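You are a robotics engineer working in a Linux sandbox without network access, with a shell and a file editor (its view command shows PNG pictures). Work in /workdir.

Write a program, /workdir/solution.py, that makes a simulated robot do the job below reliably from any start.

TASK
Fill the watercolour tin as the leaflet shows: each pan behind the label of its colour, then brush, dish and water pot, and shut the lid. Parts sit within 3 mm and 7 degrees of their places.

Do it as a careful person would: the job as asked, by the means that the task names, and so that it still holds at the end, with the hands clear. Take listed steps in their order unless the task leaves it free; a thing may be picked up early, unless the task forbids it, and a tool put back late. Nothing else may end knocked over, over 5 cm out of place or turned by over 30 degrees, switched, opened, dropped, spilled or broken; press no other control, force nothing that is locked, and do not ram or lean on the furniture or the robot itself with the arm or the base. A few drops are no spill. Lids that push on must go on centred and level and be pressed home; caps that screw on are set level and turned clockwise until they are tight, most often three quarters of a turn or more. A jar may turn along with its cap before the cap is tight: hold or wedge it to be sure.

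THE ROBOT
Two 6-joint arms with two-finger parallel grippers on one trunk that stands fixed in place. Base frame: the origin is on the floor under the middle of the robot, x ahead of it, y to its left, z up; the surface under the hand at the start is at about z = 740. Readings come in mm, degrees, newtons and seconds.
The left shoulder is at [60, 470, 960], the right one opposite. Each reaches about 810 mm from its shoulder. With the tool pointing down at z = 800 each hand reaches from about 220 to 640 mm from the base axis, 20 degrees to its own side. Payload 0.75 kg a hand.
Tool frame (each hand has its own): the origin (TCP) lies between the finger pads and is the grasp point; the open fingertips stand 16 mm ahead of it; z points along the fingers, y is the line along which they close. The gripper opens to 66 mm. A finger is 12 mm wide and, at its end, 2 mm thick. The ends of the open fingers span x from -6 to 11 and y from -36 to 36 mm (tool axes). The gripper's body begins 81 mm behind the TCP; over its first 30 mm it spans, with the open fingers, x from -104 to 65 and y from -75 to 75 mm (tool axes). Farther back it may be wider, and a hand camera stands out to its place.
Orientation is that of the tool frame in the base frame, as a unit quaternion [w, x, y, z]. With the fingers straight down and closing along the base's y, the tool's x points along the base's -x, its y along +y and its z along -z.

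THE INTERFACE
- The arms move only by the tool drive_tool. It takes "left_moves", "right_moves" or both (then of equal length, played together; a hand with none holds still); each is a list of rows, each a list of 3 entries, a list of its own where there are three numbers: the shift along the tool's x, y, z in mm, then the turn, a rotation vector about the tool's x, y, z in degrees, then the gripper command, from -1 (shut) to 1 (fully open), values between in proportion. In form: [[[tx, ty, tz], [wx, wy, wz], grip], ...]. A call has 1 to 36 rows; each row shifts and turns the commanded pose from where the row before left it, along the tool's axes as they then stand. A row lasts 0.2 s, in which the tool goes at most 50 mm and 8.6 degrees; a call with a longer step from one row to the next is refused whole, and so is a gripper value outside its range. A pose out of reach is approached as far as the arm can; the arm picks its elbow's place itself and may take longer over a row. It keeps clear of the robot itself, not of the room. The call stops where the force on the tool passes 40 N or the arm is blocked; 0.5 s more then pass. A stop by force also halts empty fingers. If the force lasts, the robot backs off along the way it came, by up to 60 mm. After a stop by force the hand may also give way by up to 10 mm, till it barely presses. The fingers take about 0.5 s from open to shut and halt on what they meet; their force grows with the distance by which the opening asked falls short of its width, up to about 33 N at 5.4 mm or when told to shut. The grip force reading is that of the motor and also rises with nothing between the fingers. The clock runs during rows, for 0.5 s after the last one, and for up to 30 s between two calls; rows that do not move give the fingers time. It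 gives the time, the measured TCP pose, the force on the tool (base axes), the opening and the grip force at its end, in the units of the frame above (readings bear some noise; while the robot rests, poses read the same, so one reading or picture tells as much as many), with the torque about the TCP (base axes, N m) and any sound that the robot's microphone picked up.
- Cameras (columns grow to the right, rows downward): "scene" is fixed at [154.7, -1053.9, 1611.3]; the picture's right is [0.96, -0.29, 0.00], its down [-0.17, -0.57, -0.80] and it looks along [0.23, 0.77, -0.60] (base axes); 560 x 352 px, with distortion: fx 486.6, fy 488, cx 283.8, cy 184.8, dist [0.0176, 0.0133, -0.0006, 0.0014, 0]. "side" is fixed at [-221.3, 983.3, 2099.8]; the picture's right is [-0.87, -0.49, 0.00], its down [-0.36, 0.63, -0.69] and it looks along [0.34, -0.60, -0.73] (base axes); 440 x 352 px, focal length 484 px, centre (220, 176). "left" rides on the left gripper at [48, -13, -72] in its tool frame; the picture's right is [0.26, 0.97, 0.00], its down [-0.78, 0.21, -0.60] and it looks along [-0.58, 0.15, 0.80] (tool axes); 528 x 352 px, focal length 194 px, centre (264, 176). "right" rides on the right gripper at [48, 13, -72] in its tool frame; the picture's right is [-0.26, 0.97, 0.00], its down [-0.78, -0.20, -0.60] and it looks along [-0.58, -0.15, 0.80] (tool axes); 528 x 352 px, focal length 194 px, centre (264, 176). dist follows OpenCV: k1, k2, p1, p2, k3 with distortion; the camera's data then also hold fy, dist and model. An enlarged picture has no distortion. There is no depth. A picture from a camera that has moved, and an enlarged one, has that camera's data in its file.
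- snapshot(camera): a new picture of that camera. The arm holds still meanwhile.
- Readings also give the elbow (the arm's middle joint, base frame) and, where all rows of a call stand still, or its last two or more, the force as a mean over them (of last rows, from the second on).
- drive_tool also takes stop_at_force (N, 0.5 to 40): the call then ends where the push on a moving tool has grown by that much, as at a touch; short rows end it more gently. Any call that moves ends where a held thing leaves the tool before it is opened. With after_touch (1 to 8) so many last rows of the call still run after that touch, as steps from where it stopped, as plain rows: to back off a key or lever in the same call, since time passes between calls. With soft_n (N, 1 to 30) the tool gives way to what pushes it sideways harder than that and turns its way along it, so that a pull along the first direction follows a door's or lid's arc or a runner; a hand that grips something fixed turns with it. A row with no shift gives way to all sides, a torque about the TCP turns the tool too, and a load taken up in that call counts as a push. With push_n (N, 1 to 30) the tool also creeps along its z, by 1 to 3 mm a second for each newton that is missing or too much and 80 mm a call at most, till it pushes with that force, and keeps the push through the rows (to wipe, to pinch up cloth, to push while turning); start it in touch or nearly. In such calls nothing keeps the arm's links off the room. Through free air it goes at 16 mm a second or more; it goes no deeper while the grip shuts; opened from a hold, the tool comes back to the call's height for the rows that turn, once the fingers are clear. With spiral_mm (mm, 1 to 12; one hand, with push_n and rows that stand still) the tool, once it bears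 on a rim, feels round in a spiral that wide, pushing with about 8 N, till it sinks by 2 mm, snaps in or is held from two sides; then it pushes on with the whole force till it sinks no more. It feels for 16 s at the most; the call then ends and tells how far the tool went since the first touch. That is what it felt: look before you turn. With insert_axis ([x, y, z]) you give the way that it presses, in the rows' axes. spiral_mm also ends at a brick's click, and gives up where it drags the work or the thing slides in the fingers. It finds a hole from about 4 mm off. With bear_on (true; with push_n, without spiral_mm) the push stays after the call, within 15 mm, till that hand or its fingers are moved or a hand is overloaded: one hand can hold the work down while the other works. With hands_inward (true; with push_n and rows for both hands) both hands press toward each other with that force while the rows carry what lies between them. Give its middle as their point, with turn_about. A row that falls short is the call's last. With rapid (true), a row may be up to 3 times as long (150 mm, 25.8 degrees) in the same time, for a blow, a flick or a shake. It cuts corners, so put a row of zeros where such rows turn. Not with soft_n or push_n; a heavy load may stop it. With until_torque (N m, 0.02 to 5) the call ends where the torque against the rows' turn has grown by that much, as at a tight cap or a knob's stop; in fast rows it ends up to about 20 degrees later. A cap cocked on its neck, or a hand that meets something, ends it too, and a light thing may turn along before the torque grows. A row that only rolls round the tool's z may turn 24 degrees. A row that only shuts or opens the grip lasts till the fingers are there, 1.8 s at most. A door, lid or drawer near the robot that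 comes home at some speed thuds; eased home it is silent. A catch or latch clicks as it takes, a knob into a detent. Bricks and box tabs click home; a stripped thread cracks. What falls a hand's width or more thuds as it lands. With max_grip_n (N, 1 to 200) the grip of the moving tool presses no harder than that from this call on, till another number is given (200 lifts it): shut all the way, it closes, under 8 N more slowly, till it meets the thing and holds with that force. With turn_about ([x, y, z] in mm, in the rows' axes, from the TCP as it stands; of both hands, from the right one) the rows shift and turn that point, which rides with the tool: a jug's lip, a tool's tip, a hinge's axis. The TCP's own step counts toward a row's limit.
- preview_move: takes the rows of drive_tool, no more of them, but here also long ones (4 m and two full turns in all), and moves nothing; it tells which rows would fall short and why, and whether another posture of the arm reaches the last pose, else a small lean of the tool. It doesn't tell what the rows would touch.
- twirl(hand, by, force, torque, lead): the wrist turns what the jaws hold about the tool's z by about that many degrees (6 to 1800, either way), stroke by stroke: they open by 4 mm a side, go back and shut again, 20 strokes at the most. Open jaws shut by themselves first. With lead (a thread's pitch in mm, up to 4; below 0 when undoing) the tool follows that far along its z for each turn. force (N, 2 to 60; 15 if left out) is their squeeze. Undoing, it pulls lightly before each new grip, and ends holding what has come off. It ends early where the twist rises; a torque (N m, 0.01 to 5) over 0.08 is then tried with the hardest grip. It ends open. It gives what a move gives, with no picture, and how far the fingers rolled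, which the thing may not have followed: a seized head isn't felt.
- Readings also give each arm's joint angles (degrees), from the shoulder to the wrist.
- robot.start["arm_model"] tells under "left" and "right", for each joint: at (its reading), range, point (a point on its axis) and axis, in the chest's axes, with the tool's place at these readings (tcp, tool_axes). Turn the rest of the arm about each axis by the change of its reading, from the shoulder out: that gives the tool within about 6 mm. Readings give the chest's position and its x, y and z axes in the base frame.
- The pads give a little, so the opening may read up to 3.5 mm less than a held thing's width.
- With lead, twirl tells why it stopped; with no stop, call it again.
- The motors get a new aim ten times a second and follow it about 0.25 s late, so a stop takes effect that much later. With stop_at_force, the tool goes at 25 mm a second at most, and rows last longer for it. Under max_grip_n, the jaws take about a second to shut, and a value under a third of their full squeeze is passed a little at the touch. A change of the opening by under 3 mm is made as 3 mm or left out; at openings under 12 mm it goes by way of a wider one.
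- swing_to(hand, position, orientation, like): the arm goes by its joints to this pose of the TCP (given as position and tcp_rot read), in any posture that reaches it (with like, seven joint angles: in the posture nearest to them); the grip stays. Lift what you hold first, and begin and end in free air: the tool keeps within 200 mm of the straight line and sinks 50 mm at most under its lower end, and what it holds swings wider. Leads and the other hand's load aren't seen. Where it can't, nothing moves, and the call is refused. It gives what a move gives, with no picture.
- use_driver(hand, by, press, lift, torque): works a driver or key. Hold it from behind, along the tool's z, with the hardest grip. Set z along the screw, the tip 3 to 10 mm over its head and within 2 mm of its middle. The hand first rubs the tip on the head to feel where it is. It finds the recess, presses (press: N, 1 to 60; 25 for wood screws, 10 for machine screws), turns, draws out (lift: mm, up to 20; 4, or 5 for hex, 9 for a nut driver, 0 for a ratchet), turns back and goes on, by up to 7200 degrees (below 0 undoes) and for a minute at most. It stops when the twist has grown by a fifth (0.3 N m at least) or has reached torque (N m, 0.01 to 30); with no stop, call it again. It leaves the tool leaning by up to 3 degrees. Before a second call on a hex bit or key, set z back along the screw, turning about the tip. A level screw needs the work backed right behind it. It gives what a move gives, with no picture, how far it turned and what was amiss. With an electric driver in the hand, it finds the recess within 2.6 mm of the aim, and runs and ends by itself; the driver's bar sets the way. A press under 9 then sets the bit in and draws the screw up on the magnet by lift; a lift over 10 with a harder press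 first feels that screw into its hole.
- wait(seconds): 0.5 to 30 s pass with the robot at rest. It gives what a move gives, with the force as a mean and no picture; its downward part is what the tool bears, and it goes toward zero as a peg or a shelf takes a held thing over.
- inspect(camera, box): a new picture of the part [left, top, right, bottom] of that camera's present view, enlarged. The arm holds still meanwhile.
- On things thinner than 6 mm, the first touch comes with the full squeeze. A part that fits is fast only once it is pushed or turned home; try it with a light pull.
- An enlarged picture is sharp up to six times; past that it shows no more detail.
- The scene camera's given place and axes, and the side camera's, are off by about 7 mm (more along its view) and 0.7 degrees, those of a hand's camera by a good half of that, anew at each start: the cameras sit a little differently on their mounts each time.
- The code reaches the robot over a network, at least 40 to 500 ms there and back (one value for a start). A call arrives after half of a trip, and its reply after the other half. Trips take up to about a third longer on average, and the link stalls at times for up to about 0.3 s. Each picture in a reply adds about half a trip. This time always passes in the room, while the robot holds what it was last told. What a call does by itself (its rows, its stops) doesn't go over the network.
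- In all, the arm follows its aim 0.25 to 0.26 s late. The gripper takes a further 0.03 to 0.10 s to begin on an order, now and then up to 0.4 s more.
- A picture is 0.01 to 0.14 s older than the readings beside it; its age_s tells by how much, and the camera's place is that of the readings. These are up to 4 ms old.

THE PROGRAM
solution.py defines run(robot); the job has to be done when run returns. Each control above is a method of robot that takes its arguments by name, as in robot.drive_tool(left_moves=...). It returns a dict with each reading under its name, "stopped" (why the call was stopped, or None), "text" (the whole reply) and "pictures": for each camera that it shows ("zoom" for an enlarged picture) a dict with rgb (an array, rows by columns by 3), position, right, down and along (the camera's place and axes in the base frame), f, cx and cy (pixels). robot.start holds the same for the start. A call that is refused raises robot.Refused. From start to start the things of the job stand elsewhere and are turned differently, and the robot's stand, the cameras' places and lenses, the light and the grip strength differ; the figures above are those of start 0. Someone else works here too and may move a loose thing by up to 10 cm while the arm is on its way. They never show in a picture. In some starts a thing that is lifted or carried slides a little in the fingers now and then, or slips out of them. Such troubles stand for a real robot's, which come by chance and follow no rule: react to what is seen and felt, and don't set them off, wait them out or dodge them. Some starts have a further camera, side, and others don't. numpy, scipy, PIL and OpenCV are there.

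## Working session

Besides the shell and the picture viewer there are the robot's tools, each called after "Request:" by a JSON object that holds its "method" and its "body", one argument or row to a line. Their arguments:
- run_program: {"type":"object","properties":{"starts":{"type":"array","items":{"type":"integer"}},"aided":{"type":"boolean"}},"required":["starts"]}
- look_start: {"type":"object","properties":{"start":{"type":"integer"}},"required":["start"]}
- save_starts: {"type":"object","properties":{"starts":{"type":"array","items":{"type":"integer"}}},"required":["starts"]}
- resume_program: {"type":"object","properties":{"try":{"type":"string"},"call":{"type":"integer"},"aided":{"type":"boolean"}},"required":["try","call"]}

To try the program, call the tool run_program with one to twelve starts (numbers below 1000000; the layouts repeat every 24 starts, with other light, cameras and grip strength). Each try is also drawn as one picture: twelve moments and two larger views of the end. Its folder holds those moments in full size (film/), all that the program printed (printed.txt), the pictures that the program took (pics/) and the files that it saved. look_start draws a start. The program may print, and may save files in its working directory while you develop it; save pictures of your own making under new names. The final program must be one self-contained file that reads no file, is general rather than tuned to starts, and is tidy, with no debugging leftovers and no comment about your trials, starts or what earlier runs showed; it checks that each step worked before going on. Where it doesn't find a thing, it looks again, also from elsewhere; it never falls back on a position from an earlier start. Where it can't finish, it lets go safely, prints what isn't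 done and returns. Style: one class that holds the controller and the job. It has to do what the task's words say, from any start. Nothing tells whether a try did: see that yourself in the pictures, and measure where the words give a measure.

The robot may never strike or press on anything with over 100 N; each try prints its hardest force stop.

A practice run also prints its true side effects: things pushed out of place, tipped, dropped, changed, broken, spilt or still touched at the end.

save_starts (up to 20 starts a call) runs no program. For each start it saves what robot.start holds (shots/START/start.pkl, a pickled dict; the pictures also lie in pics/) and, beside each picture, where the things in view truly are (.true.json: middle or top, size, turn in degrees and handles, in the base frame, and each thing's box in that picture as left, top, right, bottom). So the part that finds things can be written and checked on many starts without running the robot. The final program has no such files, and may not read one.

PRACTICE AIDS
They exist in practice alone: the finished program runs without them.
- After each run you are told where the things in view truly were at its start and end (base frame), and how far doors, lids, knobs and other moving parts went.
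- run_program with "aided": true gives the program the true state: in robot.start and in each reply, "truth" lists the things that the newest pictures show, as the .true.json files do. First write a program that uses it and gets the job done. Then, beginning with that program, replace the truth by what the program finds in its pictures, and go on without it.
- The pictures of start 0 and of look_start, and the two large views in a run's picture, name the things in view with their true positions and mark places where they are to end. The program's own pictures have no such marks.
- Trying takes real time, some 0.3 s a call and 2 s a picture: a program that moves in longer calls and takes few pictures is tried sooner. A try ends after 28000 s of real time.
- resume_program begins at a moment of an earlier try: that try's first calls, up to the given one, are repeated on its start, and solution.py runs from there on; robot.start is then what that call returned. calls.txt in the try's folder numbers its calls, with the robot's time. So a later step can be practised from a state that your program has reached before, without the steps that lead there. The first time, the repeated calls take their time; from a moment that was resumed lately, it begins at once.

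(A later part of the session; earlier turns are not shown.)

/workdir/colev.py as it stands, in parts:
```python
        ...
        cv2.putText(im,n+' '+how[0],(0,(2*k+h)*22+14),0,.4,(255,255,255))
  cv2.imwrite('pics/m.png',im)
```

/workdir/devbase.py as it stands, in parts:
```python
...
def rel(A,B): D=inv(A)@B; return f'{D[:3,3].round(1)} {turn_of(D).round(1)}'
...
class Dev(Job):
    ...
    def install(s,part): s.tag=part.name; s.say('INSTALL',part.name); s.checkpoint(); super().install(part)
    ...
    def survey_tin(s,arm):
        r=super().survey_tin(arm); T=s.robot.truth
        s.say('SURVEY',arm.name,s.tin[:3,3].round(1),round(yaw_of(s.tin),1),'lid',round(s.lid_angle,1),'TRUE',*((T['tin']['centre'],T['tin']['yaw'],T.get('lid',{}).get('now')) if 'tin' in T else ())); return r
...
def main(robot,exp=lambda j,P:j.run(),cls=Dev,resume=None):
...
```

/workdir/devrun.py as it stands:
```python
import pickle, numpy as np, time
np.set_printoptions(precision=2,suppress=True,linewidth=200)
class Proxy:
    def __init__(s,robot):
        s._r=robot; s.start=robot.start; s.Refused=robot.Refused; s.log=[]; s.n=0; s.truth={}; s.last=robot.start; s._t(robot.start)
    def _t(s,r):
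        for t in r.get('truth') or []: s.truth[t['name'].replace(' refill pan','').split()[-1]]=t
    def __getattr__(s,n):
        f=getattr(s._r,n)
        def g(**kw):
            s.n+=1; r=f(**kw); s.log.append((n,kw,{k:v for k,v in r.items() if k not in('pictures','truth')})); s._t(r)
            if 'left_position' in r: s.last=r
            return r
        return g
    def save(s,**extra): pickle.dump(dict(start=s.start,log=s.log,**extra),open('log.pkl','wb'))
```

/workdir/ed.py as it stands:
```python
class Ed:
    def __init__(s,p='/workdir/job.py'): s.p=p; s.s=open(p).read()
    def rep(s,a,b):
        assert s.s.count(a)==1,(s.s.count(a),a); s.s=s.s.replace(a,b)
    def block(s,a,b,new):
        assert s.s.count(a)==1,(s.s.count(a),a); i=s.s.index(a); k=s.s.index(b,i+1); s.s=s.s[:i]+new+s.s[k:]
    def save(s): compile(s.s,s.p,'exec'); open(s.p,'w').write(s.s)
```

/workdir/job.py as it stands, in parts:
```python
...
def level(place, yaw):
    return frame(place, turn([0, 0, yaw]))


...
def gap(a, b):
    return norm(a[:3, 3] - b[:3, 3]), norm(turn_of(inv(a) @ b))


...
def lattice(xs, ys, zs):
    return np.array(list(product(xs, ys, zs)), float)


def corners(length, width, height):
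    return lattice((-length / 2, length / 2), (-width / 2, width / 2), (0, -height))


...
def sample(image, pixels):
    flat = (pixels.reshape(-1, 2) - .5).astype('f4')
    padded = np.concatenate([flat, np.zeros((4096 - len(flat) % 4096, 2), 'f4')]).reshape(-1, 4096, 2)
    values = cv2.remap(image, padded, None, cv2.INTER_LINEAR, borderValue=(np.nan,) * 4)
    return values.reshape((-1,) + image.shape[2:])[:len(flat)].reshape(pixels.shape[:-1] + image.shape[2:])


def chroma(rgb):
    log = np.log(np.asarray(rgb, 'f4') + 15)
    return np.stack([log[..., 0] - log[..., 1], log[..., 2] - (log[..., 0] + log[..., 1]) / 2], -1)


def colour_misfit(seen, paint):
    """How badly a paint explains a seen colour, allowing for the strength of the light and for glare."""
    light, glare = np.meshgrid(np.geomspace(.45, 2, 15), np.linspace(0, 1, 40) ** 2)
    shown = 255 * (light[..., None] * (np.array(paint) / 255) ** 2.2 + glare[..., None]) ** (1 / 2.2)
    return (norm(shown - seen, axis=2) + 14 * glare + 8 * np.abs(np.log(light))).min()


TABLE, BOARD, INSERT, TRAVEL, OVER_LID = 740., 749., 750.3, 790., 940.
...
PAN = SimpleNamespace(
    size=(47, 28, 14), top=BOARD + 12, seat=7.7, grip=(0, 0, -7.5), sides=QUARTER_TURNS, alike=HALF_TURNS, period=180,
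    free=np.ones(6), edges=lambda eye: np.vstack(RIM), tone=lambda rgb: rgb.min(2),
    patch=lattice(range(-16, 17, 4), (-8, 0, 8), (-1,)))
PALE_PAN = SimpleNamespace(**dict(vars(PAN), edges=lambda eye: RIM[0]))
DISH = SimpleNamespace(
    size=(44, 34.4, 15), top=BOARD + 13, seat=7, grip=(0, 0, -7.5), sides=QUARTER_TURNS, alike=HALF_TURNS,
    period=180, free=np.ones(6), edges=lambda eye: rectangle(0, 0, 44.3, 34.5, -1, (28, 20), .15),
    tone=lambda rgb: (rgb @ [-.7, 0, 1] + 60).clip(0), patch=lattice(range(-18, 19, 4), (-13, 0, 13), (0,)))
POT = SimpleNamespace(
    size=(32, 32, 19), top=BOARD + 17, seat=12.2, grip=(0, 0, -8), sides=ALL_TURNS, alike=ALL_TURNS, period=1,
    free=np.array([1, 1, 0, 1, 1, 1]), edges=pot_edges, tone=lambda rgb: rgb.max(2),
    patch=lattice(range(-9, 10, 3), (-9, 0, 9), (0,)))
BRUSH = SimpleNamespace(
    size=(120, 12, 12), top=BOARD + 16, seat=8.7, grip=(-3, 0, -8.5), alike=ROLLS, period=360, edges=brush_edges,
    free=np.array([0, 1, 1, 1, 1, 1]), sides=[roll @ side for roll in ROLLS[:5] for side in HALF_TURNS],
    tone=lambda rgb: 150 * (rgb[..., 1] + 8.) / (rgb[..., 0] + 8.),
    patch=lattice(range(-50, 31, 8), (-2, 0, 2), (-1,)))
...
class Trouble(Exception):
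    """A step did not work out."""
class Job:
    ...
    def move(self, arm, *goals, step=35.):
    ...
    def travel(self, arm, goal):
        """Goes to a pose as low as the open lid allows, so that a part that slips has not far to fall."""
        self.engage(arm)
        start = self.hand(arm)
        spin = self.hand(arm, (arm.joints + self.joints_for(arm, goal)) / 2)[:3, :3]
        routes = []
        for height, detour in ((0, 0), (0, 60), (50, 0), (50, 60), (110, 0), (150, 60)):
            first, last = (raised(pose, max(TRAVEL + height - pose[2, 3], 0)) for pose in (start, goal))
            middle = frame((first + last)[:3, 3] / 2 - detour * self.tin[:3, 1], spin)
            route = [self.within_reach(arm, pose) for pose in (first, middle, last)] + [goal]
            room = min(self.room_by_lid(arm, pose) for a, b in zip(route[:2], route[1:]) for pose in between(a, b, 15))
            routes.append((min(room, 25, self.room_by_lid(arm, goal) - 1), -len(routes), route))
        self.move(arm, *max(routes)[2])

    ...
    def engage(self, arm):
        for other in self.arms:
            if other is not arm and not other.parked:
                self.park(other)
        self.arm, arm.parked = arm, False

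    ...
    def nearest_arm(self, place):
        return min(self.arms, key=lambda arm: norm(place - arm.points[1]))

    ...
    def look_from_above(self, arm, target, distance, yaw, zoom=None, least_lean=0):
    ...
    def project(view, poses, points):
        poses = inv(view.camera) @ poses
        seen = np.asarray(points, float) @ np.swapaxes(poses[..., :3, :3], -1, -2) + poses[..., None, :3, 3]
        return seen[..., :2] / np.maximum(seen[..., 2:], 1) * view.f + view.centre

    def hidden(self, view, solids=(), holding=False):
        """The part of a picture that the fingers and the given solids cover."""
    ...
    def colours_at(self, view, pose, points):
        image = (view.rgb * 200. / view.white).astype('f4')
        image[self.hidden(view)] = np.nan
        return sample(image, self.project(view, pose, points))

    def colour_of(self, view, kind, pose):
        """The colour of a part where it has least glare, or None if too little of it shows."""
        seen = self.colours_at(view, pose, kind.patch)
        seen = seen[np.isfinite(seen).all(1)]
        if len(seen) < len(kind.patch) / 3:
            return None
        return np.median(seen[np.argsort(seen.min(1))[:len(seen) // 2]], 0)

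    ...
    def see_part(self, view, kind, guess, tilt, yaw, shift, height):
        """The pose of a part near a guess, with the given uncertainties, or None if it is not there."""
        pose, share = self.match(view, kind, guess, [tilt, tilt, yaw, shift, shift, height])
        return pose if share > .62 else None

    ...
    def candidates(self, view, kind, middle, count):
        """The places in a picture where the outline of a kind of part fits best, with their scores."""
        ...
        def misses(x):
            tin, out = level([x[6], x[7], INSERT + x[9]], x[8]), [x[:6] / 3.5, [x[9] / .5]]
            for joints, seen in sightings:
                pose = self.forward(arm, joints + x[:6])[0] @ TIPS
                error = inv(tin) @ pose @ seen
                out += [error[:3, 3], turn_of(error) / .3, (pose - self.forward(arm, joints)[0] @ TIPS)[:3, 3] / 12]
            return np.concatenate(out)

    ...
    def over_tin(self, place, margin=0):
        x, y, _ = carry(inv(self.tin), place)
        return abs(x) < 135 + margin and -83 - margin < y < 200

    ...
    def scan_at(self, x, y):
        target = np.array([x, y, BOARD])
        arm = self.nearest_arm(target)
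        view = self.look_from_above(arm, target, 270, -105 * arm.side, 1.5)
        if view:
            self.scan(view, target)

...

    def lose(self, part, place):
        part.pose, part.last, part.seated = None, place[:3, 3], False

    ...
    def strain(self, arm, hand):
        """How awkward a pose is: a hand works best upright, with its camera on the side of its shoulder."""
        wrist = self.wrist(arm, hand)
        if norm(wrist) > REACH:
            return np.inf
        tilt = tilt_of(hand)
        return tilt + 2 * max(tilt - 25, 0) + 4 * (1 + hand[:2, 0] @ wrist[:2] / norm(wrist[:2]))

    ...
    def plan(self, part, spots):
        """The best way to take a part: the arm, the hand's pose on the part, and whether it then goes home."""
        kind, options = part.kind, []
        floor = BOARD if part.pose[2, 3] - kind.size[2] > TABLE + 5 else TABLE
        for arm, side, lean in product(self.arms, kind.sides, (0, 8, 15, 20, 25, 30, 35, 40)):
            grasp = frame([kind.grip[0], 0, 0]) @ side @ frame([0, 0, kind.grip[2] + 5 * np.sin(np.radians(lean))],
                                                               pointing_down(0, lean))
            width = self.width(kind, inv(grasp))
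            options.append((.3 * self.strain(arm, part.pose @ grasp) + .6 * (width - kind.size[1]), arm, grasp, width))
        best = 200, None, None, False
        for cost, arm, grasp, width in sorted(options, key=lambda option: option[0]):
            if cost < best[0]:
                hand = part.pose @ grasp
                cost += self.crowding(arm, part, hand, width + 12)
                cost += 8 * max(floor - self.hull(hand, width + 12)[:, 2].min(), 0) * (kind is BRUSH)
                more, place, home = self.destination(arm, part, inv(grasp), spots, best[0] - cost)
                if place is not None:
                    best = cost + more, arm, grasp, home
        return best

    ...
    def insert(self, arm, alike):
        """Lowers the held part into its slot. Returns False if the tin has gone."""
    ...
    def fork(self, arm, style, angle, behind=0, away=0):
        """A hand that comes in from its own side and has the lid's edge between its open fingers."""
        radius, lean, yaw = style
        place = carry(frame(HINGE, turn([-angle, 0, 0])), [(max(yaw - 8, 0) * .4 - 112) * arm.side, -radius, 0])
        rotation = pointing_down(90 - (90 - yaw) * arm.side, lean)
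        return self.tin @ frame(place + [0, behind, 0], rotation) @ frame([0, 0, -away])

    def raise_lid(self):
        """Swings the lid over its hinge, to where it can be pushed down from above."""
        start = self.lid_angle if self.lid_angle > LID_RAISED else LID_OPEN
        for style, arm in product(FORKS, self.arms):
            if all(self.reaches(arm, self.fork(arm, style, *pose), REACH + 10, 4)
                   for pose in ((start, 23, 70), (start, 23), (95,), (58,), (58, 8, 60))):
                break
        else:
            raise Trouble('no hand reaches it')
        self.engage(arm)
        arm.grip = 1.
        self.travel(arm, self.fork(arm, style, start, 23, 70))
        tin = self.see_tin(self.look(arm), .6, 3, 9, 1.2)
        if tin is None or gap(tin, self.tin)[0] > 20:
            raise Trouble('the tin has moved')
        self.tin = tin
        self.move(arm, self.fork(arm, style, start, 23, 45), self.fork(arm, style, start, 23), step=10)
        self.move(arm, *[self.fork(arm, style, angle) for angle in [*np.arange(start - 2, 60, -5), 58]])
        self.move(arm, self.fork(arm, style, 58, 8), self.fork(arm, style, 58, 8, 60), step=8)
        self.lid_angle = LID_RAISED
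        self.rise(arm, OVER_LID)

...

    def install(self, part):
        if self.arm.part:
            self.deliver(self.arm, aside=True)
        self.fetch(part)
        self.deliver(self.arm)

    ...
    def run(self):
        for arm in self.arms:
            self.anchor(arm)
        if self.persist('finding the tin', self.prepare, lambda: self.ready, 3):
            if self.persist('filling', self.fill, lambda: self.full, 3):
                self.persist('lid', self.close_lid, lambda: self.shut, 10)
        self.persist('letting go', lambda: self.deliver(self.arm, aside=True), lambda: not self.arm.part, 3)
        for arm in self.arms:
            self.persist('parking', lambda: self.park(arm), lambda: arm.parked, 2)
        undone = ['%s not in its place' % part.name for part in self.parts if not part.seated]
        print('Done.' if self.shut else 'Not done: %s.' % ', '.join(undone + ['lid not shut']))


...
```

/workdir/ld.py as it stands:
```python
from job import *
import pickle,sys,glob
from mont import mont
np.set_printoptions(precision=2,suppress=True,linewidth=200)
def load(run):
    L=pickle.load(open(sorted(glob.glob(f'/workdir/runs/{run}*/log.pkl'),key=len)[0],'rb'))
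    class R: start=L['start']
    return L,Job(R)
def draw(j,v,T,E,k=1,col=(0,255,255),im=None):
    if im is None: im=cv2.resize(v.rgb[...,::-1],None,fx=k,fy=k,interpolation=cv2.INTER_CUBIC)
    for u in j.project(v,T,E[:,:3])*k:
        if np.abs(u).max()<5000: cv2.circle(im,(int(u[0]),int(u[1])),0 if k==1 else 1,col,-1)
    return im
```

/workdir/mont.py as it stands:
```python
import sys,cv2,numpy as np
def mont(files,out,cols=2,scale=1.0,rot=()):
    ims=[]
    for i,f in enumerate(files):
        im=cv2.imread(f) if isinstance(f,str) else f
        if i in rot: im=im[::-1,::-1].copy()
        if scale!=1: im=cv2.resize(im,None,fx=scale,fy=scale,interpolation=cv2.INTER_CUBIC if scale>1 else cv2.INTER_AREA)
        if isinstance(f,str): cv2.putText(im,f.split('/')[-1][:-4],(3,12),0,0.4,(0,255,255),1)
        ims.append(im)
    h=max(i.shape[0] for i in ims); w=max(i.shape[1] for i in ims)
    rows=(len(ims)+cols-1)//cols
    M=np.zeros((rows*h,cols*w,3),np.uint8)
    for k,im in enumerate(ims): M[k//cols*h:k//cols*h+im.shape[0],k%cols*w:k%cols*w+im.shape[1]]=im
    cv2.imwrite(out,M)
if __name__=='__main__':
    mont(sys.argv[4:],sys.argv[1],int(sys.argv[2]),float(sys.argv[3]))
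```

```bash
cd /workdir && cat > e1.py <<'EOF'
from ed import Ed
e=Ed()
e.block('def colour_misfit(','TABLE, BOARD','''def colour_misfit(seen, paint):
    """How badly a paint explains a seen colour, allowing for shade and for bluish glare."""
    light, glare = np.meshgrid(np.geomspace(.2, 3, 40), np.linspace(0, 1, 50) ** 2.5)
    shown = 255 * (light[..., None] * (np.array(paint) / 255) ** 2.2 + glare[..., None] * [.88, 1, 1.13]) ** (1 / 2.2)
    return (norm(shown - seen, axis=2) + 18 * glare + 8 * np.abs(np.log(light))).min()


''')
e.block('COLOURS = dict(','WELLS =','''COLOURS = dict(blue=(31, 62, 152), teal=(16, 130, 126), green=(52, 130, 46), brown=(82, 49, 28), white=(190, 192, 192),
               yellow=(178, 152, 10), orange=(184, 81, 14), red=(148, 29, 33), pink=(177, 88, 126),
               purple=(89, 47, 131))
''')
e.rep("[('brush', BRUSH, (135, 52, 60)), ('dish', DISH, (130, 170, 205)), ('pot', POT, (70, 73, 77))]","[('brush', BRUSH, (100, 42, 48)), ('dish', DISH, (76, 105, 125)), ('pot', POT, (62, 66, 70))]")
e.rep("chroma(paint[:, 3:])","chroma(paint[:, 3:] + 25)")
e.rep('''            grey = self.project(view, self.tin, lattice(range(-120, 121, 20), (20, 30), (0,)))
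            arm.white = np.nanmedian(sample(view.rgb.astype('f4'), grey), 0)
''','''            greys = [self.grey_of(view, self.tin)]
''')
e.rep('''                    sightings.append((arm.joints, inv(view.hand) @ tin))
''','''                    sightings.append((arm.joints, inv(view.hand) @ tin))
                    greys.append(self.grey_of(view, tin))
''')
e.rep('''            else:
                return
        raise Trouble('the tin does not keep still')''','''            else:
                arm.white = np.nanmedian(greys, 0)
                return
        raise Trouble('the tin does not keep still')''')
e.rep('''    def calibrate(self, arm):''','''    def grey_of(self, view, tin):
        """How the camera shows the neutral insert."""
        strip = lattice(range(-120, 121, 20), (20, 30), (0,))
        return np.nanmedian(self.colours_at(view, tin, strip), 0) * view.white / 200

    def calibrate(self, arm):''')
e.block('    def may_lie_at(self','    def scan_at(self','''    @staticmethod
    def missed_at(part, pose):
        return any(gap(pose, miss)[0] < 18 for miss in part.misses)

    def may_lie_at(self, part, pose):
        """Empty wells look much like parts, so the tin is searched only for a part that was lost over it."""
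        return not self.over_tin(pose[:3, 3]) or part.last is not None and self.over_tin(part.last, 50)

    def scan(self, view, middle):
        """Notes the loose parts that a picture shows."""
        loose = [part for part in self.parts if not part.seated]
        found = []
        for model, kind, count, least in ((PAN, PAN, 14, .45), (PALE_PAN, PAN, 20, .72), (DISH, DISH, 5, .68),
                                          (POT, POT, 4, .68), (BRUSH, BRUSH, 2, .62)):
            owners = [part for part in loose if part.kind is kind and (model is not PALE_PAN or part.name == 'white')]
            for pose, score in self.candidates(view, model, middle, count) if owners else ():
                colour = self.colour_of(view, kind, pose) if score > least else None
                if colour is not None and any(colour_misfit(colour, part.paint) < 21 and self.may_lie_at(part, pose)
                                              for part in owners):
                    found.append(SimpleNamespace(kind=kind, pose=pose, colour=colour, weight=1.2, doubt=20 * (1 - score)))
        things = []
        for thing in sorted(found, key=lambda thing: thing.doubt):
            others = [other.pose for other in things] + [self.tin @ part.slot for part in self.parts if part.seated]
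            if all(norm((thing.pose - other)[:2, 3]) > 16 for other in others):
                things.append(thing)
        self.name_things(things)

    def name_things(self, things):
        """Gives each loose part the thing, newly seen or known, that has its colour."""
        loose, things = [part for part in self.parts if not part.seated], list(things)
        for part in loose:
            if part.pose is not None:
                same = [thing for thing in things if thing.kind is part.kind and gap(thing.pose, part.pose)[0] < 22]
                for thing in same:
                    thing.colour = min(thing.colour, part.colour, key=np.min)
                if not same:
                    things.append(SimpleNamespace(kind=part.kind, pose=part.pose, colour=part.colour, weight=1, doubt=6))
        costs = np.full((len(loose), len(things) + len(loose)), 50.)
        for (i, part), (k, thing) in product(enumerate(loose), enumerate(things)):
            costs[i, k] = (thing.weight * colour_misfit(thing.colour, part.paint) + thing.doubt
                           + 12 * self.missed_at(part, thing.pose) + 99 * (thing.kind is not part.kind))
        for part, k in zip(loose, linear_sum_assignment(costs)[1]):
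            part.pose, part.colour = (things[k].pose, things[k].colour) if k < len(things) else (None, None)

''')
e.rep('''            if part.pose is not None:
                return
        raise Trouble('it is not to be seen')''','''            if part.pose is not None and not self.missed_at(part, part.pose):
                return
        part.misses.clear()
        if part.pose is None:
            raise Trouble('it is not to be seen')''')
e.rep("part.ghosts.append(part.pose)","part.misses.append(part.pose)")
e.rep("ghosts=[]","misses=[]")
e.rep("colour=colour, doubt=0)])","colour=colour, weight=1.6, doubt=0)])")
e.save()
EOF
python3 e1.py; cat > scanev.py <<'EOF'
from ld import *
from collections import defaultdict
from multiprocessing import Pool
S,W=pickle.load(open('dev/colours.pkl','rb'))
def one(run):
    L,j=load(run); V=L['views']; out=[]; sc=defaultdict(list)
    cand=j.candidates; log=[]
    def c(view,kind,m,n):
        r=list(cand(view,kind,m,n)); log.append((kind,r)); return r
    j.candidates=c
    for i,v in enumerate(V[:22]):
        for cl in v.calls:
            if cl[0]=='tin' and cl[-1] is not None: j.tin=cl[-1]
        if not(v.tag.endswith('look_from_above') and v.tag.startswith('scan') and not v.calls): continue
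        v.white=np.median(W[run,v.arm],0)
        for p in j.parts: p.pose=None
        d=v.camera[:3,:3]@[*((np.array([264,176])-v.centre)/v.f),1]; mid=v.camera[:3,3]+d*(BOARD-v.camera[2,3])/d[2]
        log.clear(); j.scan(v,mid)
        T={n:np.array(t['centre'][:2]) for n,t in v.truth.items() if 'centre' in t}
        vis={p.name for p in j.parts if p.name in T and (sample(j.hidden(v).astype('f4'),j.project(v,level([*T[p.name],p.kind.top],v.truth[p.name]['yaw']-90*(p.kind is BRUSH)),corners(*p.kind.size)))!=0).sum()==0}
        for p in j.parts:
            if p.pose is not None and (p.name not in T or norm(p.pose[:2,3]-T[p.name])>22):
                out.append(f'{run} v{i} {p.name} is '+str([n for n in T if norm(p.pose[:2,3]-T[n])<22] or (p.pose[:2,3].round(),p.colour.round())))
            elif p.pose is None and p.name in vis: out.append(f'{run} v{i} {p.name} missed')
        for kind,r in log:
            kn={id(PAN):'PAN',id(PALE_PAN):'PALE',id(DISH):'DISH',id(POT):'POT',id(BRUSH):'BRUSH'}[id(kind)]
            own=[p for p in j.parts if (p.kind is kind and p.name!='white' or kind is PALE_PAN and p.name=='white')]
            for p in own:
                if p.name in vis: sc[kn].append(max([s for q,s in r if norm(q[:2,3]-T[p.name])<22],default=0))
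            for q,s in r:
                if all(norm(q[:2,3]-T[p.name])>22 for p in j.parts if p.name in T) and not j.over_tin(q[:3,3]):
                    col=j.colour_of(v,kind,q)
                    if col is not None and min(colour_misfit(col,p.paint) for p in own)<21: sc[kn+' false'].append(s)
    return out,sc
if __name__=='__main__':
    A=defaultdict(list)
    for out,sc in Pool(2).map(one,sorted({r for r,_ in W})):
        for o in out: print(o)
        for k in sc: A[k]+=sc[k]
    for k in sorted(A): x=np.sort(A[k]); print(k,len(x),x[-8:] if 'false' in k else x[:8])
EOF
python3 scanev.py; grep -h " part exp" runs/032_*/trace.txt | awk '{print $7}' | sort -n | head -20 | tr '\n' ' '
```

```text
031_start4 v17 orange missed
031_start6 v14 green missed
032_start24 v16 red missed
032_start35 v18 brown is ['pink']
032_start39 v18 yellow missed
BRUSH 28 [0.81 0.82 0.84 0.84 0.84 0.85 0.85 0.85]
BRUSH false 4 [0.39 0.44 0.47 0.48]
DISH 28 [0.91 0.92 0.94 0.94 0.95 0.96 0.96 0.97]
PALE 31 [0.93 0.93 0.93 0.94 0.94 0.95 0.95 0.95]
PALE false 88 [0.62 0.62 0.63 0.63 0.63 0.65 0.67 0.68]
PAN 254 [0.34 0.38 0.41 0.41 0.42 0.45 0.46 0.48]
PAN false 335 [0.37 0.37 0.37 0.37 0.38 0.39 0.39 0.39]
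POT 32 [0.76 0.78 0.8  0.81 0.82 0.85 0.85 0.86]
POT false 29 [0.44 0.45 0.45 0.46 0.47 0.48 0.5  0.51]
0.11 0.72 0.72 0.79 0.88 0.88 0.88 0.89 0.91 0.91 0.91 0.92 0.92 0.94 0.94 0.95 0.95 0.95 0.95 0.95 
```

```bash
cd /workdir && python3 - <<'EOF'
from ed import Ed
e=Ed()
e.rep('''((PAN, PAN, 14, .45), (PALE_PAN, PAN, 20, .72), (DISH, DISH, 5, .68),
                                          (POT, POT, 4, .68), (BRUSH, BRUSH, 2, .62)):
            owners = [part for part in loose if part.kind is kind and (model is not PALE_PAN or part.name == 'white')]''',
'''((PAN, PAN, 14, .42), (PALE_PAN, PAN, 20, .75), (DISH, DISH, 5, .72),
                                          (POT, POT, 4, .62), (BRUSH, BRUSH, 2, .62)):
            owners = [part for part in loose if part.kind is kind]''')
e.save()
EOF
sed -i "s/own=\[p for p in j.parts if (p.kind is kind and p.name!='white' or kind is PALE_PAN and p.name=='white')\]/own=[p for p in j.parts if (p.kind is kind and p.name!='white' or kind is PALE_PAN and p.kind is PAN)]/" scanev.py; python3 scanev.py; python3 - <<'EOF'
from ld import *
ims=[]
for r in sorted(glob.glob('runs/032_*')):
    L,j=load(r.split('/')[1])
    for i,v in enumerate(L['views']):
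        if hasattr(v,'part') and v.calls[-1][-1][1]<.9:
            im=v.rgb[...,::-1].copy(); draw(j,v,*v.fits[-1],im=im); cv2.putText(im,f'{r[-7:]} {i} {v.part} {v.calls[-1][-1][1]:.2f}',(4,14),0,.5,(0,255,255)); ims.append(im)
L,j=load('032_start35'); ims.append(L['views'][18].rgb[...,::-1].copy())
mont(ims,'pics/m.png',3,1)
EOF
```

```text
032_start24 v16 red missed
032_start35 v18 brown is ['pink']
032_start39 v18 yellow missed
BRUSH 28 [0.81 0.82 0.84 0.84 0.84 0.85 0.85 0.85]
BRUSH false 4 [0.39 0.44 0.47 0.48]
DISH 28 [0.91 0.92 0.94 0.94 0.95 0.96 0.96 0.97]
PALE 285 [0.   0.   0.   0.   0.4  0.4  0.4  0.41]
PALE false 376 [0.62 0.62 0.63 0.63 0.63 0.65 0.67 0.68]
PAN 254 [0.34 0.38 0.41 0.41 0.42 0.45 0.46 0.48]
PAN false 335 [0.37 0.37 0.37 0.37 0.38 0.39 0.39 0.39]
POT 32 [0.76 0.78 0.8  0.81 0.82 0.85 0.85 0.86]
POT false 29 [0.44 0.45 0.45 0.46 0.47 0.48 0.5  0.51]
```

View /workdir/pics/m.png

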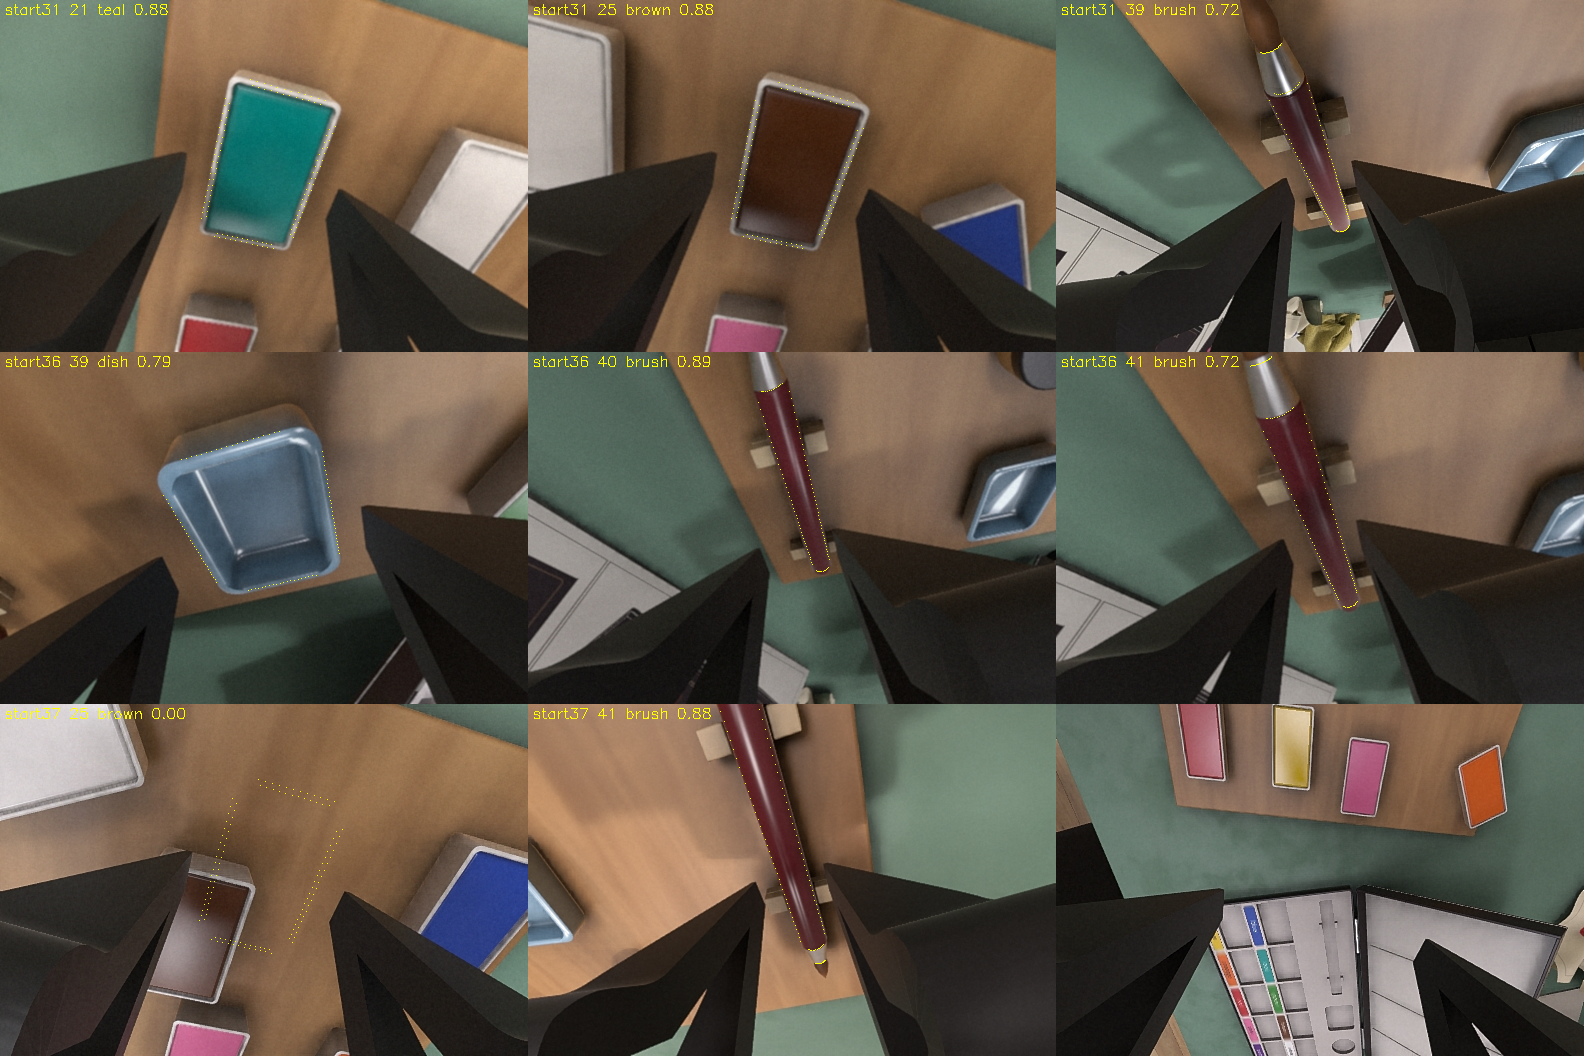

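```bash
cd /workdir && grep "tin raise_lid" runs/030_start9/trace.txt; python3 - <<'EOF'
from ld import *
from devbase import rel
L,j=load('031_start4'); V=L['views']
for i in (175,177):
    c=V[i].calls[0]; print(rel(c[2],V[i].fits[0][0]@inv(inv(c[2])@V[i].fits[0][0]) ), [ (inv(c[2])@p)[:3,3].round(1) for p,e in V[i].fits])
EOF
grep -hE "lower" runs/031_start[468]/trace.txt | awk '{print $5}' | tr '\n' ' '; echo; grep -hE "NOT HOME|FAIL|TROUBLE" runs/031_start[468]/trace.txt | grep -vE "another colour|not to be seen|has moved|raise_lid" | cut -c1-200; grep -h " HOME" runs/031_start[468]/trace.txt | sed 's/TRUE.*//' | tr -d '[]' | awk '{printf "%s %s %s %s %s %s|", $5,$6,$7,$8,$9,$10}' | cut -c1-2200
```

```text
[525 v19 898s]   tin raise_lid OK 149 0.8 0.16 [-1.7  1.2  1.1] [ 0.2 -0.2  0.2] z750.4 tilt0.0
[-0.  0.  0.] [-0. -0. -0.] [array([101.9, -22.9,   2.3]), array([101.8, -22.9,   2.3]), array([101.9, -22.9,   2.3])]
[-0. -0.  0.] [ 0. -0.  0.] [array([103.5, -22.3,   2.8]), array([ 96.4, -22.6,   2.7]), array([103.5, -22.4,   2.8])]
-0.7 -0.0 0.7 0.2 0.3 0.3 1.6 -0.5 -0.2 1.4 3.2 1.4 -0.8 -0.3 0.5 0.4 2.0 3.4 0.5 0.0 -0.1 -0.1 0.4 0.6 -0.0 0.7 0.3 0.1 1.7 1.6 -0.3 0.2 
[459 v142 724s]   tin see_both FAIL 149 0.74 0.27  z750.5 tilt0.2
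[521 v166 804s]  NOT HOME red [-3.7  0.5  0.7] [ 0.9  0.9 -0.4] TRUE [391.0, -159.0, 751.0] tilt 0 off [-0.6  0.8] dyaw 0.0 tin [437.0, -158.0] -88.0
blue -0.4 0.5 -0. -0.1 0.2|teal -0.5 0.4 -0. -0.1 0.1|green 0.4 0.5 -0.1 0. 0.3|brown -0.5 0.6 0.1 -0.1 0.2|white 0.1 0.6 0.8 0.4 -0.|yellow 0.1 0.5 -0.4 0.1 -0.1|orange 0.2 0.1 -0.7 -0.6 0.5|red -0.4 0.4 -0.2 -0.1 0.4|pink -0.8 0.5 1.3 -0.5 4.1|purple -0.3 0.5 0.3 -0. 0.2|brush -0.6 0.6 -0.2 0. 0.8|dish -0.3 0.8 0.5 -0.4 0.2|pot -0.5 0.8 -1. -0.2 0.2|white -0.1 0.7 -0.3 0.1 0.2|purple -0.3 0.4 0.3 0.1 0.2|pot -0.6 0.8 0.1 -0.3 0.1|brown -0.3 0.2 0.4 -0.2 0.4|pink -0.3 0.6 0. -0.1 -0.3|dish -0.2 0.7 1.3 1.2 -0.|green 0.4 0.5 -0.1 -0.1 0.1|HOME red -3.7 0.5 0.7 0.9|red -0.2 0.4 -0.5 -0.5 0.2|teal -0.2 -0.2 0.2 -0.2 0.5|orange 0.1 -0.1 -0.7 -0.5 0.5|brush -0.2 0.1 0.3 0. 0.5|blue -0.7 0.4 -0.1 -0.2 -0.|yellow 0.4 0.3 -0.5 0.4 -0.4|blue 0.6 0.2 -0.2 -0.1 -0.3|teal -0.2 0.1 -0.1 0.1 -0.3|green -0.5 0.5 0.1 -0.1 -0.1|brown -0.6 0.4 -0.1 0. -0.|white -0.5 0.3 0.4 0.3 -0.3|yellow 0.5 0.4 0.3 0.3 0.5|orange 0.7 0.5 0.2 0.3 0.5|red -0.3 -0.1 -0. 0.2 -0.|pink -0.5 0.3 0.3 0.4 -0.6|purple -0.3 -0.1 -0.4 -0.2 0.1|brush 0.9 -0.7 1.4 -0. -0.5|blue 1.2 0.1 -0.2 -0.2 -0.2|teal -0.4 0.5 0.1 -0. 0.1|green -0.5 0.5 0.1 -0. 0.1|brown -0.5 0.6 -0. -0.1 0.1|white -0.3 0.4 0.7 -0.4 0.6|yellow 0.6 0.2 0.3 0.2 0.3|orange -0.6 0.6 -0.1 -0.1 0.|red -0.2 0.5 0.4 0.3 0.1|
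```

```bash
cd /workdir && cat > e1.py <<'EOF'
from ed import Ed
e=Ed()
e.rep("[:2, 3]) > 16 for other in others)","[:2, 3]) > 23 for other in others)")
e.rep("return pose if share > .62 else None","return pose if share > .58 else None")
e.rep('''                    found.append(SimpleNamespace(kind=kind, pose=pose, colour=colour, weight=1.2, doubt=20 * (1 - score)))''',
'''                    found.append(SimpleNamespace(kind=kind, pose=pose, colour=colour, trust=1.2, doubt=20 - 20 * score))''')
e.rep("colour=part.colour, weight=1, doubt=6","colour=part.colour, trust=1, doubt=6")
e.rep("thing.weight *","thing.trust *"); e.rep("weight=1.6, doubt=0","trust=1.6, doubt=0")
e.block('    def scan_at(self','    def lose(self','''    def scan_at(self, x, y, unrest=0.):
        """Scans a place; with unrest, from a viewpoint that is varied at random."""
        dx, dy, distance, yaw = unrest * self.random.uniform([-30, -30, -80, -15], [30, 30, 0, 45])
        target = np.array([x + dx, y + dy, BOARD])
        arm = self.nearest_arm(target)
        view = self.look_from_above(arm, target, 270 + distance, (yaw - 105) * arm.side, 1.5)
        if view:
            self.scan(view, target)

    def find(self, part):
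        """Looks for a part, first around where it last was and then all over the table."""
        places = [(x, self.tin[1, 3] + y) for y in (305, -305, 200, -200, 420, -420, 90, -90) for x in (340, 540)]
        if part.last is not None:
            around = [(0, 0), (-70, 70), (70, -70), (70, 70), (-70, -70)]
            places = [part.last[:2] + shift for shift in around] + sorted(places, key=lambda p: norm(p - part.last[:2]))
        for x, y in places:
            self.scan_at(x, y, min(part.tries / 3, 1))
            if part.pose is not None and not self.missed_at(part, part.pose):
                return
        part.misses.clear()
        if part.pose is None:
            raise Trouble('it is not to be seen')

''')
e.rep('''                                      pose=None, colour=None, last=None, rest=None, misses=[], seated=False, relays=0)''',
'''                                      pose=None, colour=None, last=None, rest=None, misses=[], seated=False, relays=0,
                                      tries=0)''')
e.rep('''            options.append((.3 * self.strain(arm, part.pose @ grasp) + .6 * (width - kind.size[1]), arm, grasp, width))''',
'''            cost = .3 * self.strain(arm, part.pose @ grasp) + .6 * (width - kind.size[1])
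            options.append((cost + self.random.uniform(0, 8) * np.clip(part.tries - 3, 0, 4), arm, grasp, width))''')
e.rep('''    def install(self, part):
''','''    def install(self, part):
        part.tries += 1
''')
e.block('''        self.engage(arm)
        arm.grip = 1.
        self.travel(arm, self.fork''','''        self.move(arm, *[self.fork''','''        if arm is not self.arm:
            self.survey_tin(arm)
        self.travel(arm, self.fork(arm, style, start, 23, 70))
        self.move(arm, self.fork(arm, style, start, 23), step=10)
''')
e.rep("lambda: self.full, 3)","lambda: self.full, 2)")
e.rep('''        undone = ['%s not in its place' % part.name for part in self.parts if not part.seated]
        print('Done.' if self.shut else 'Not done: %s.' % ', '.join(undone + ['lid not shut']))''',
'''        missing = ', '.join(part.name for part in self.parts if not part.seated)
        print('Done.' if self.shut else 'Not done: the lid is not shut. Not in place: %s.' % (missing or 'nothing'))''')
e.save()
EOF
python3 e1.py; awk 'length>120{print FILENAME": "FNR}' job.py
cat >> devbase.py <<'EOF'
_print=print
def quiet():
    import job; seen={}
    def p(*a):
        k=' '.join(map(str,a)); seen[k]=seen.get(k,0)+1
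        if seen[k]<=2: _print(k)
    job.print=p
quiet()
EOF
cat > solution.py <<'EOF'
import sys; sys.path.insert(0,'/workdir')
from devbase import *
def run(robot): main(robot)
EOF
```

```text
(no output)
```

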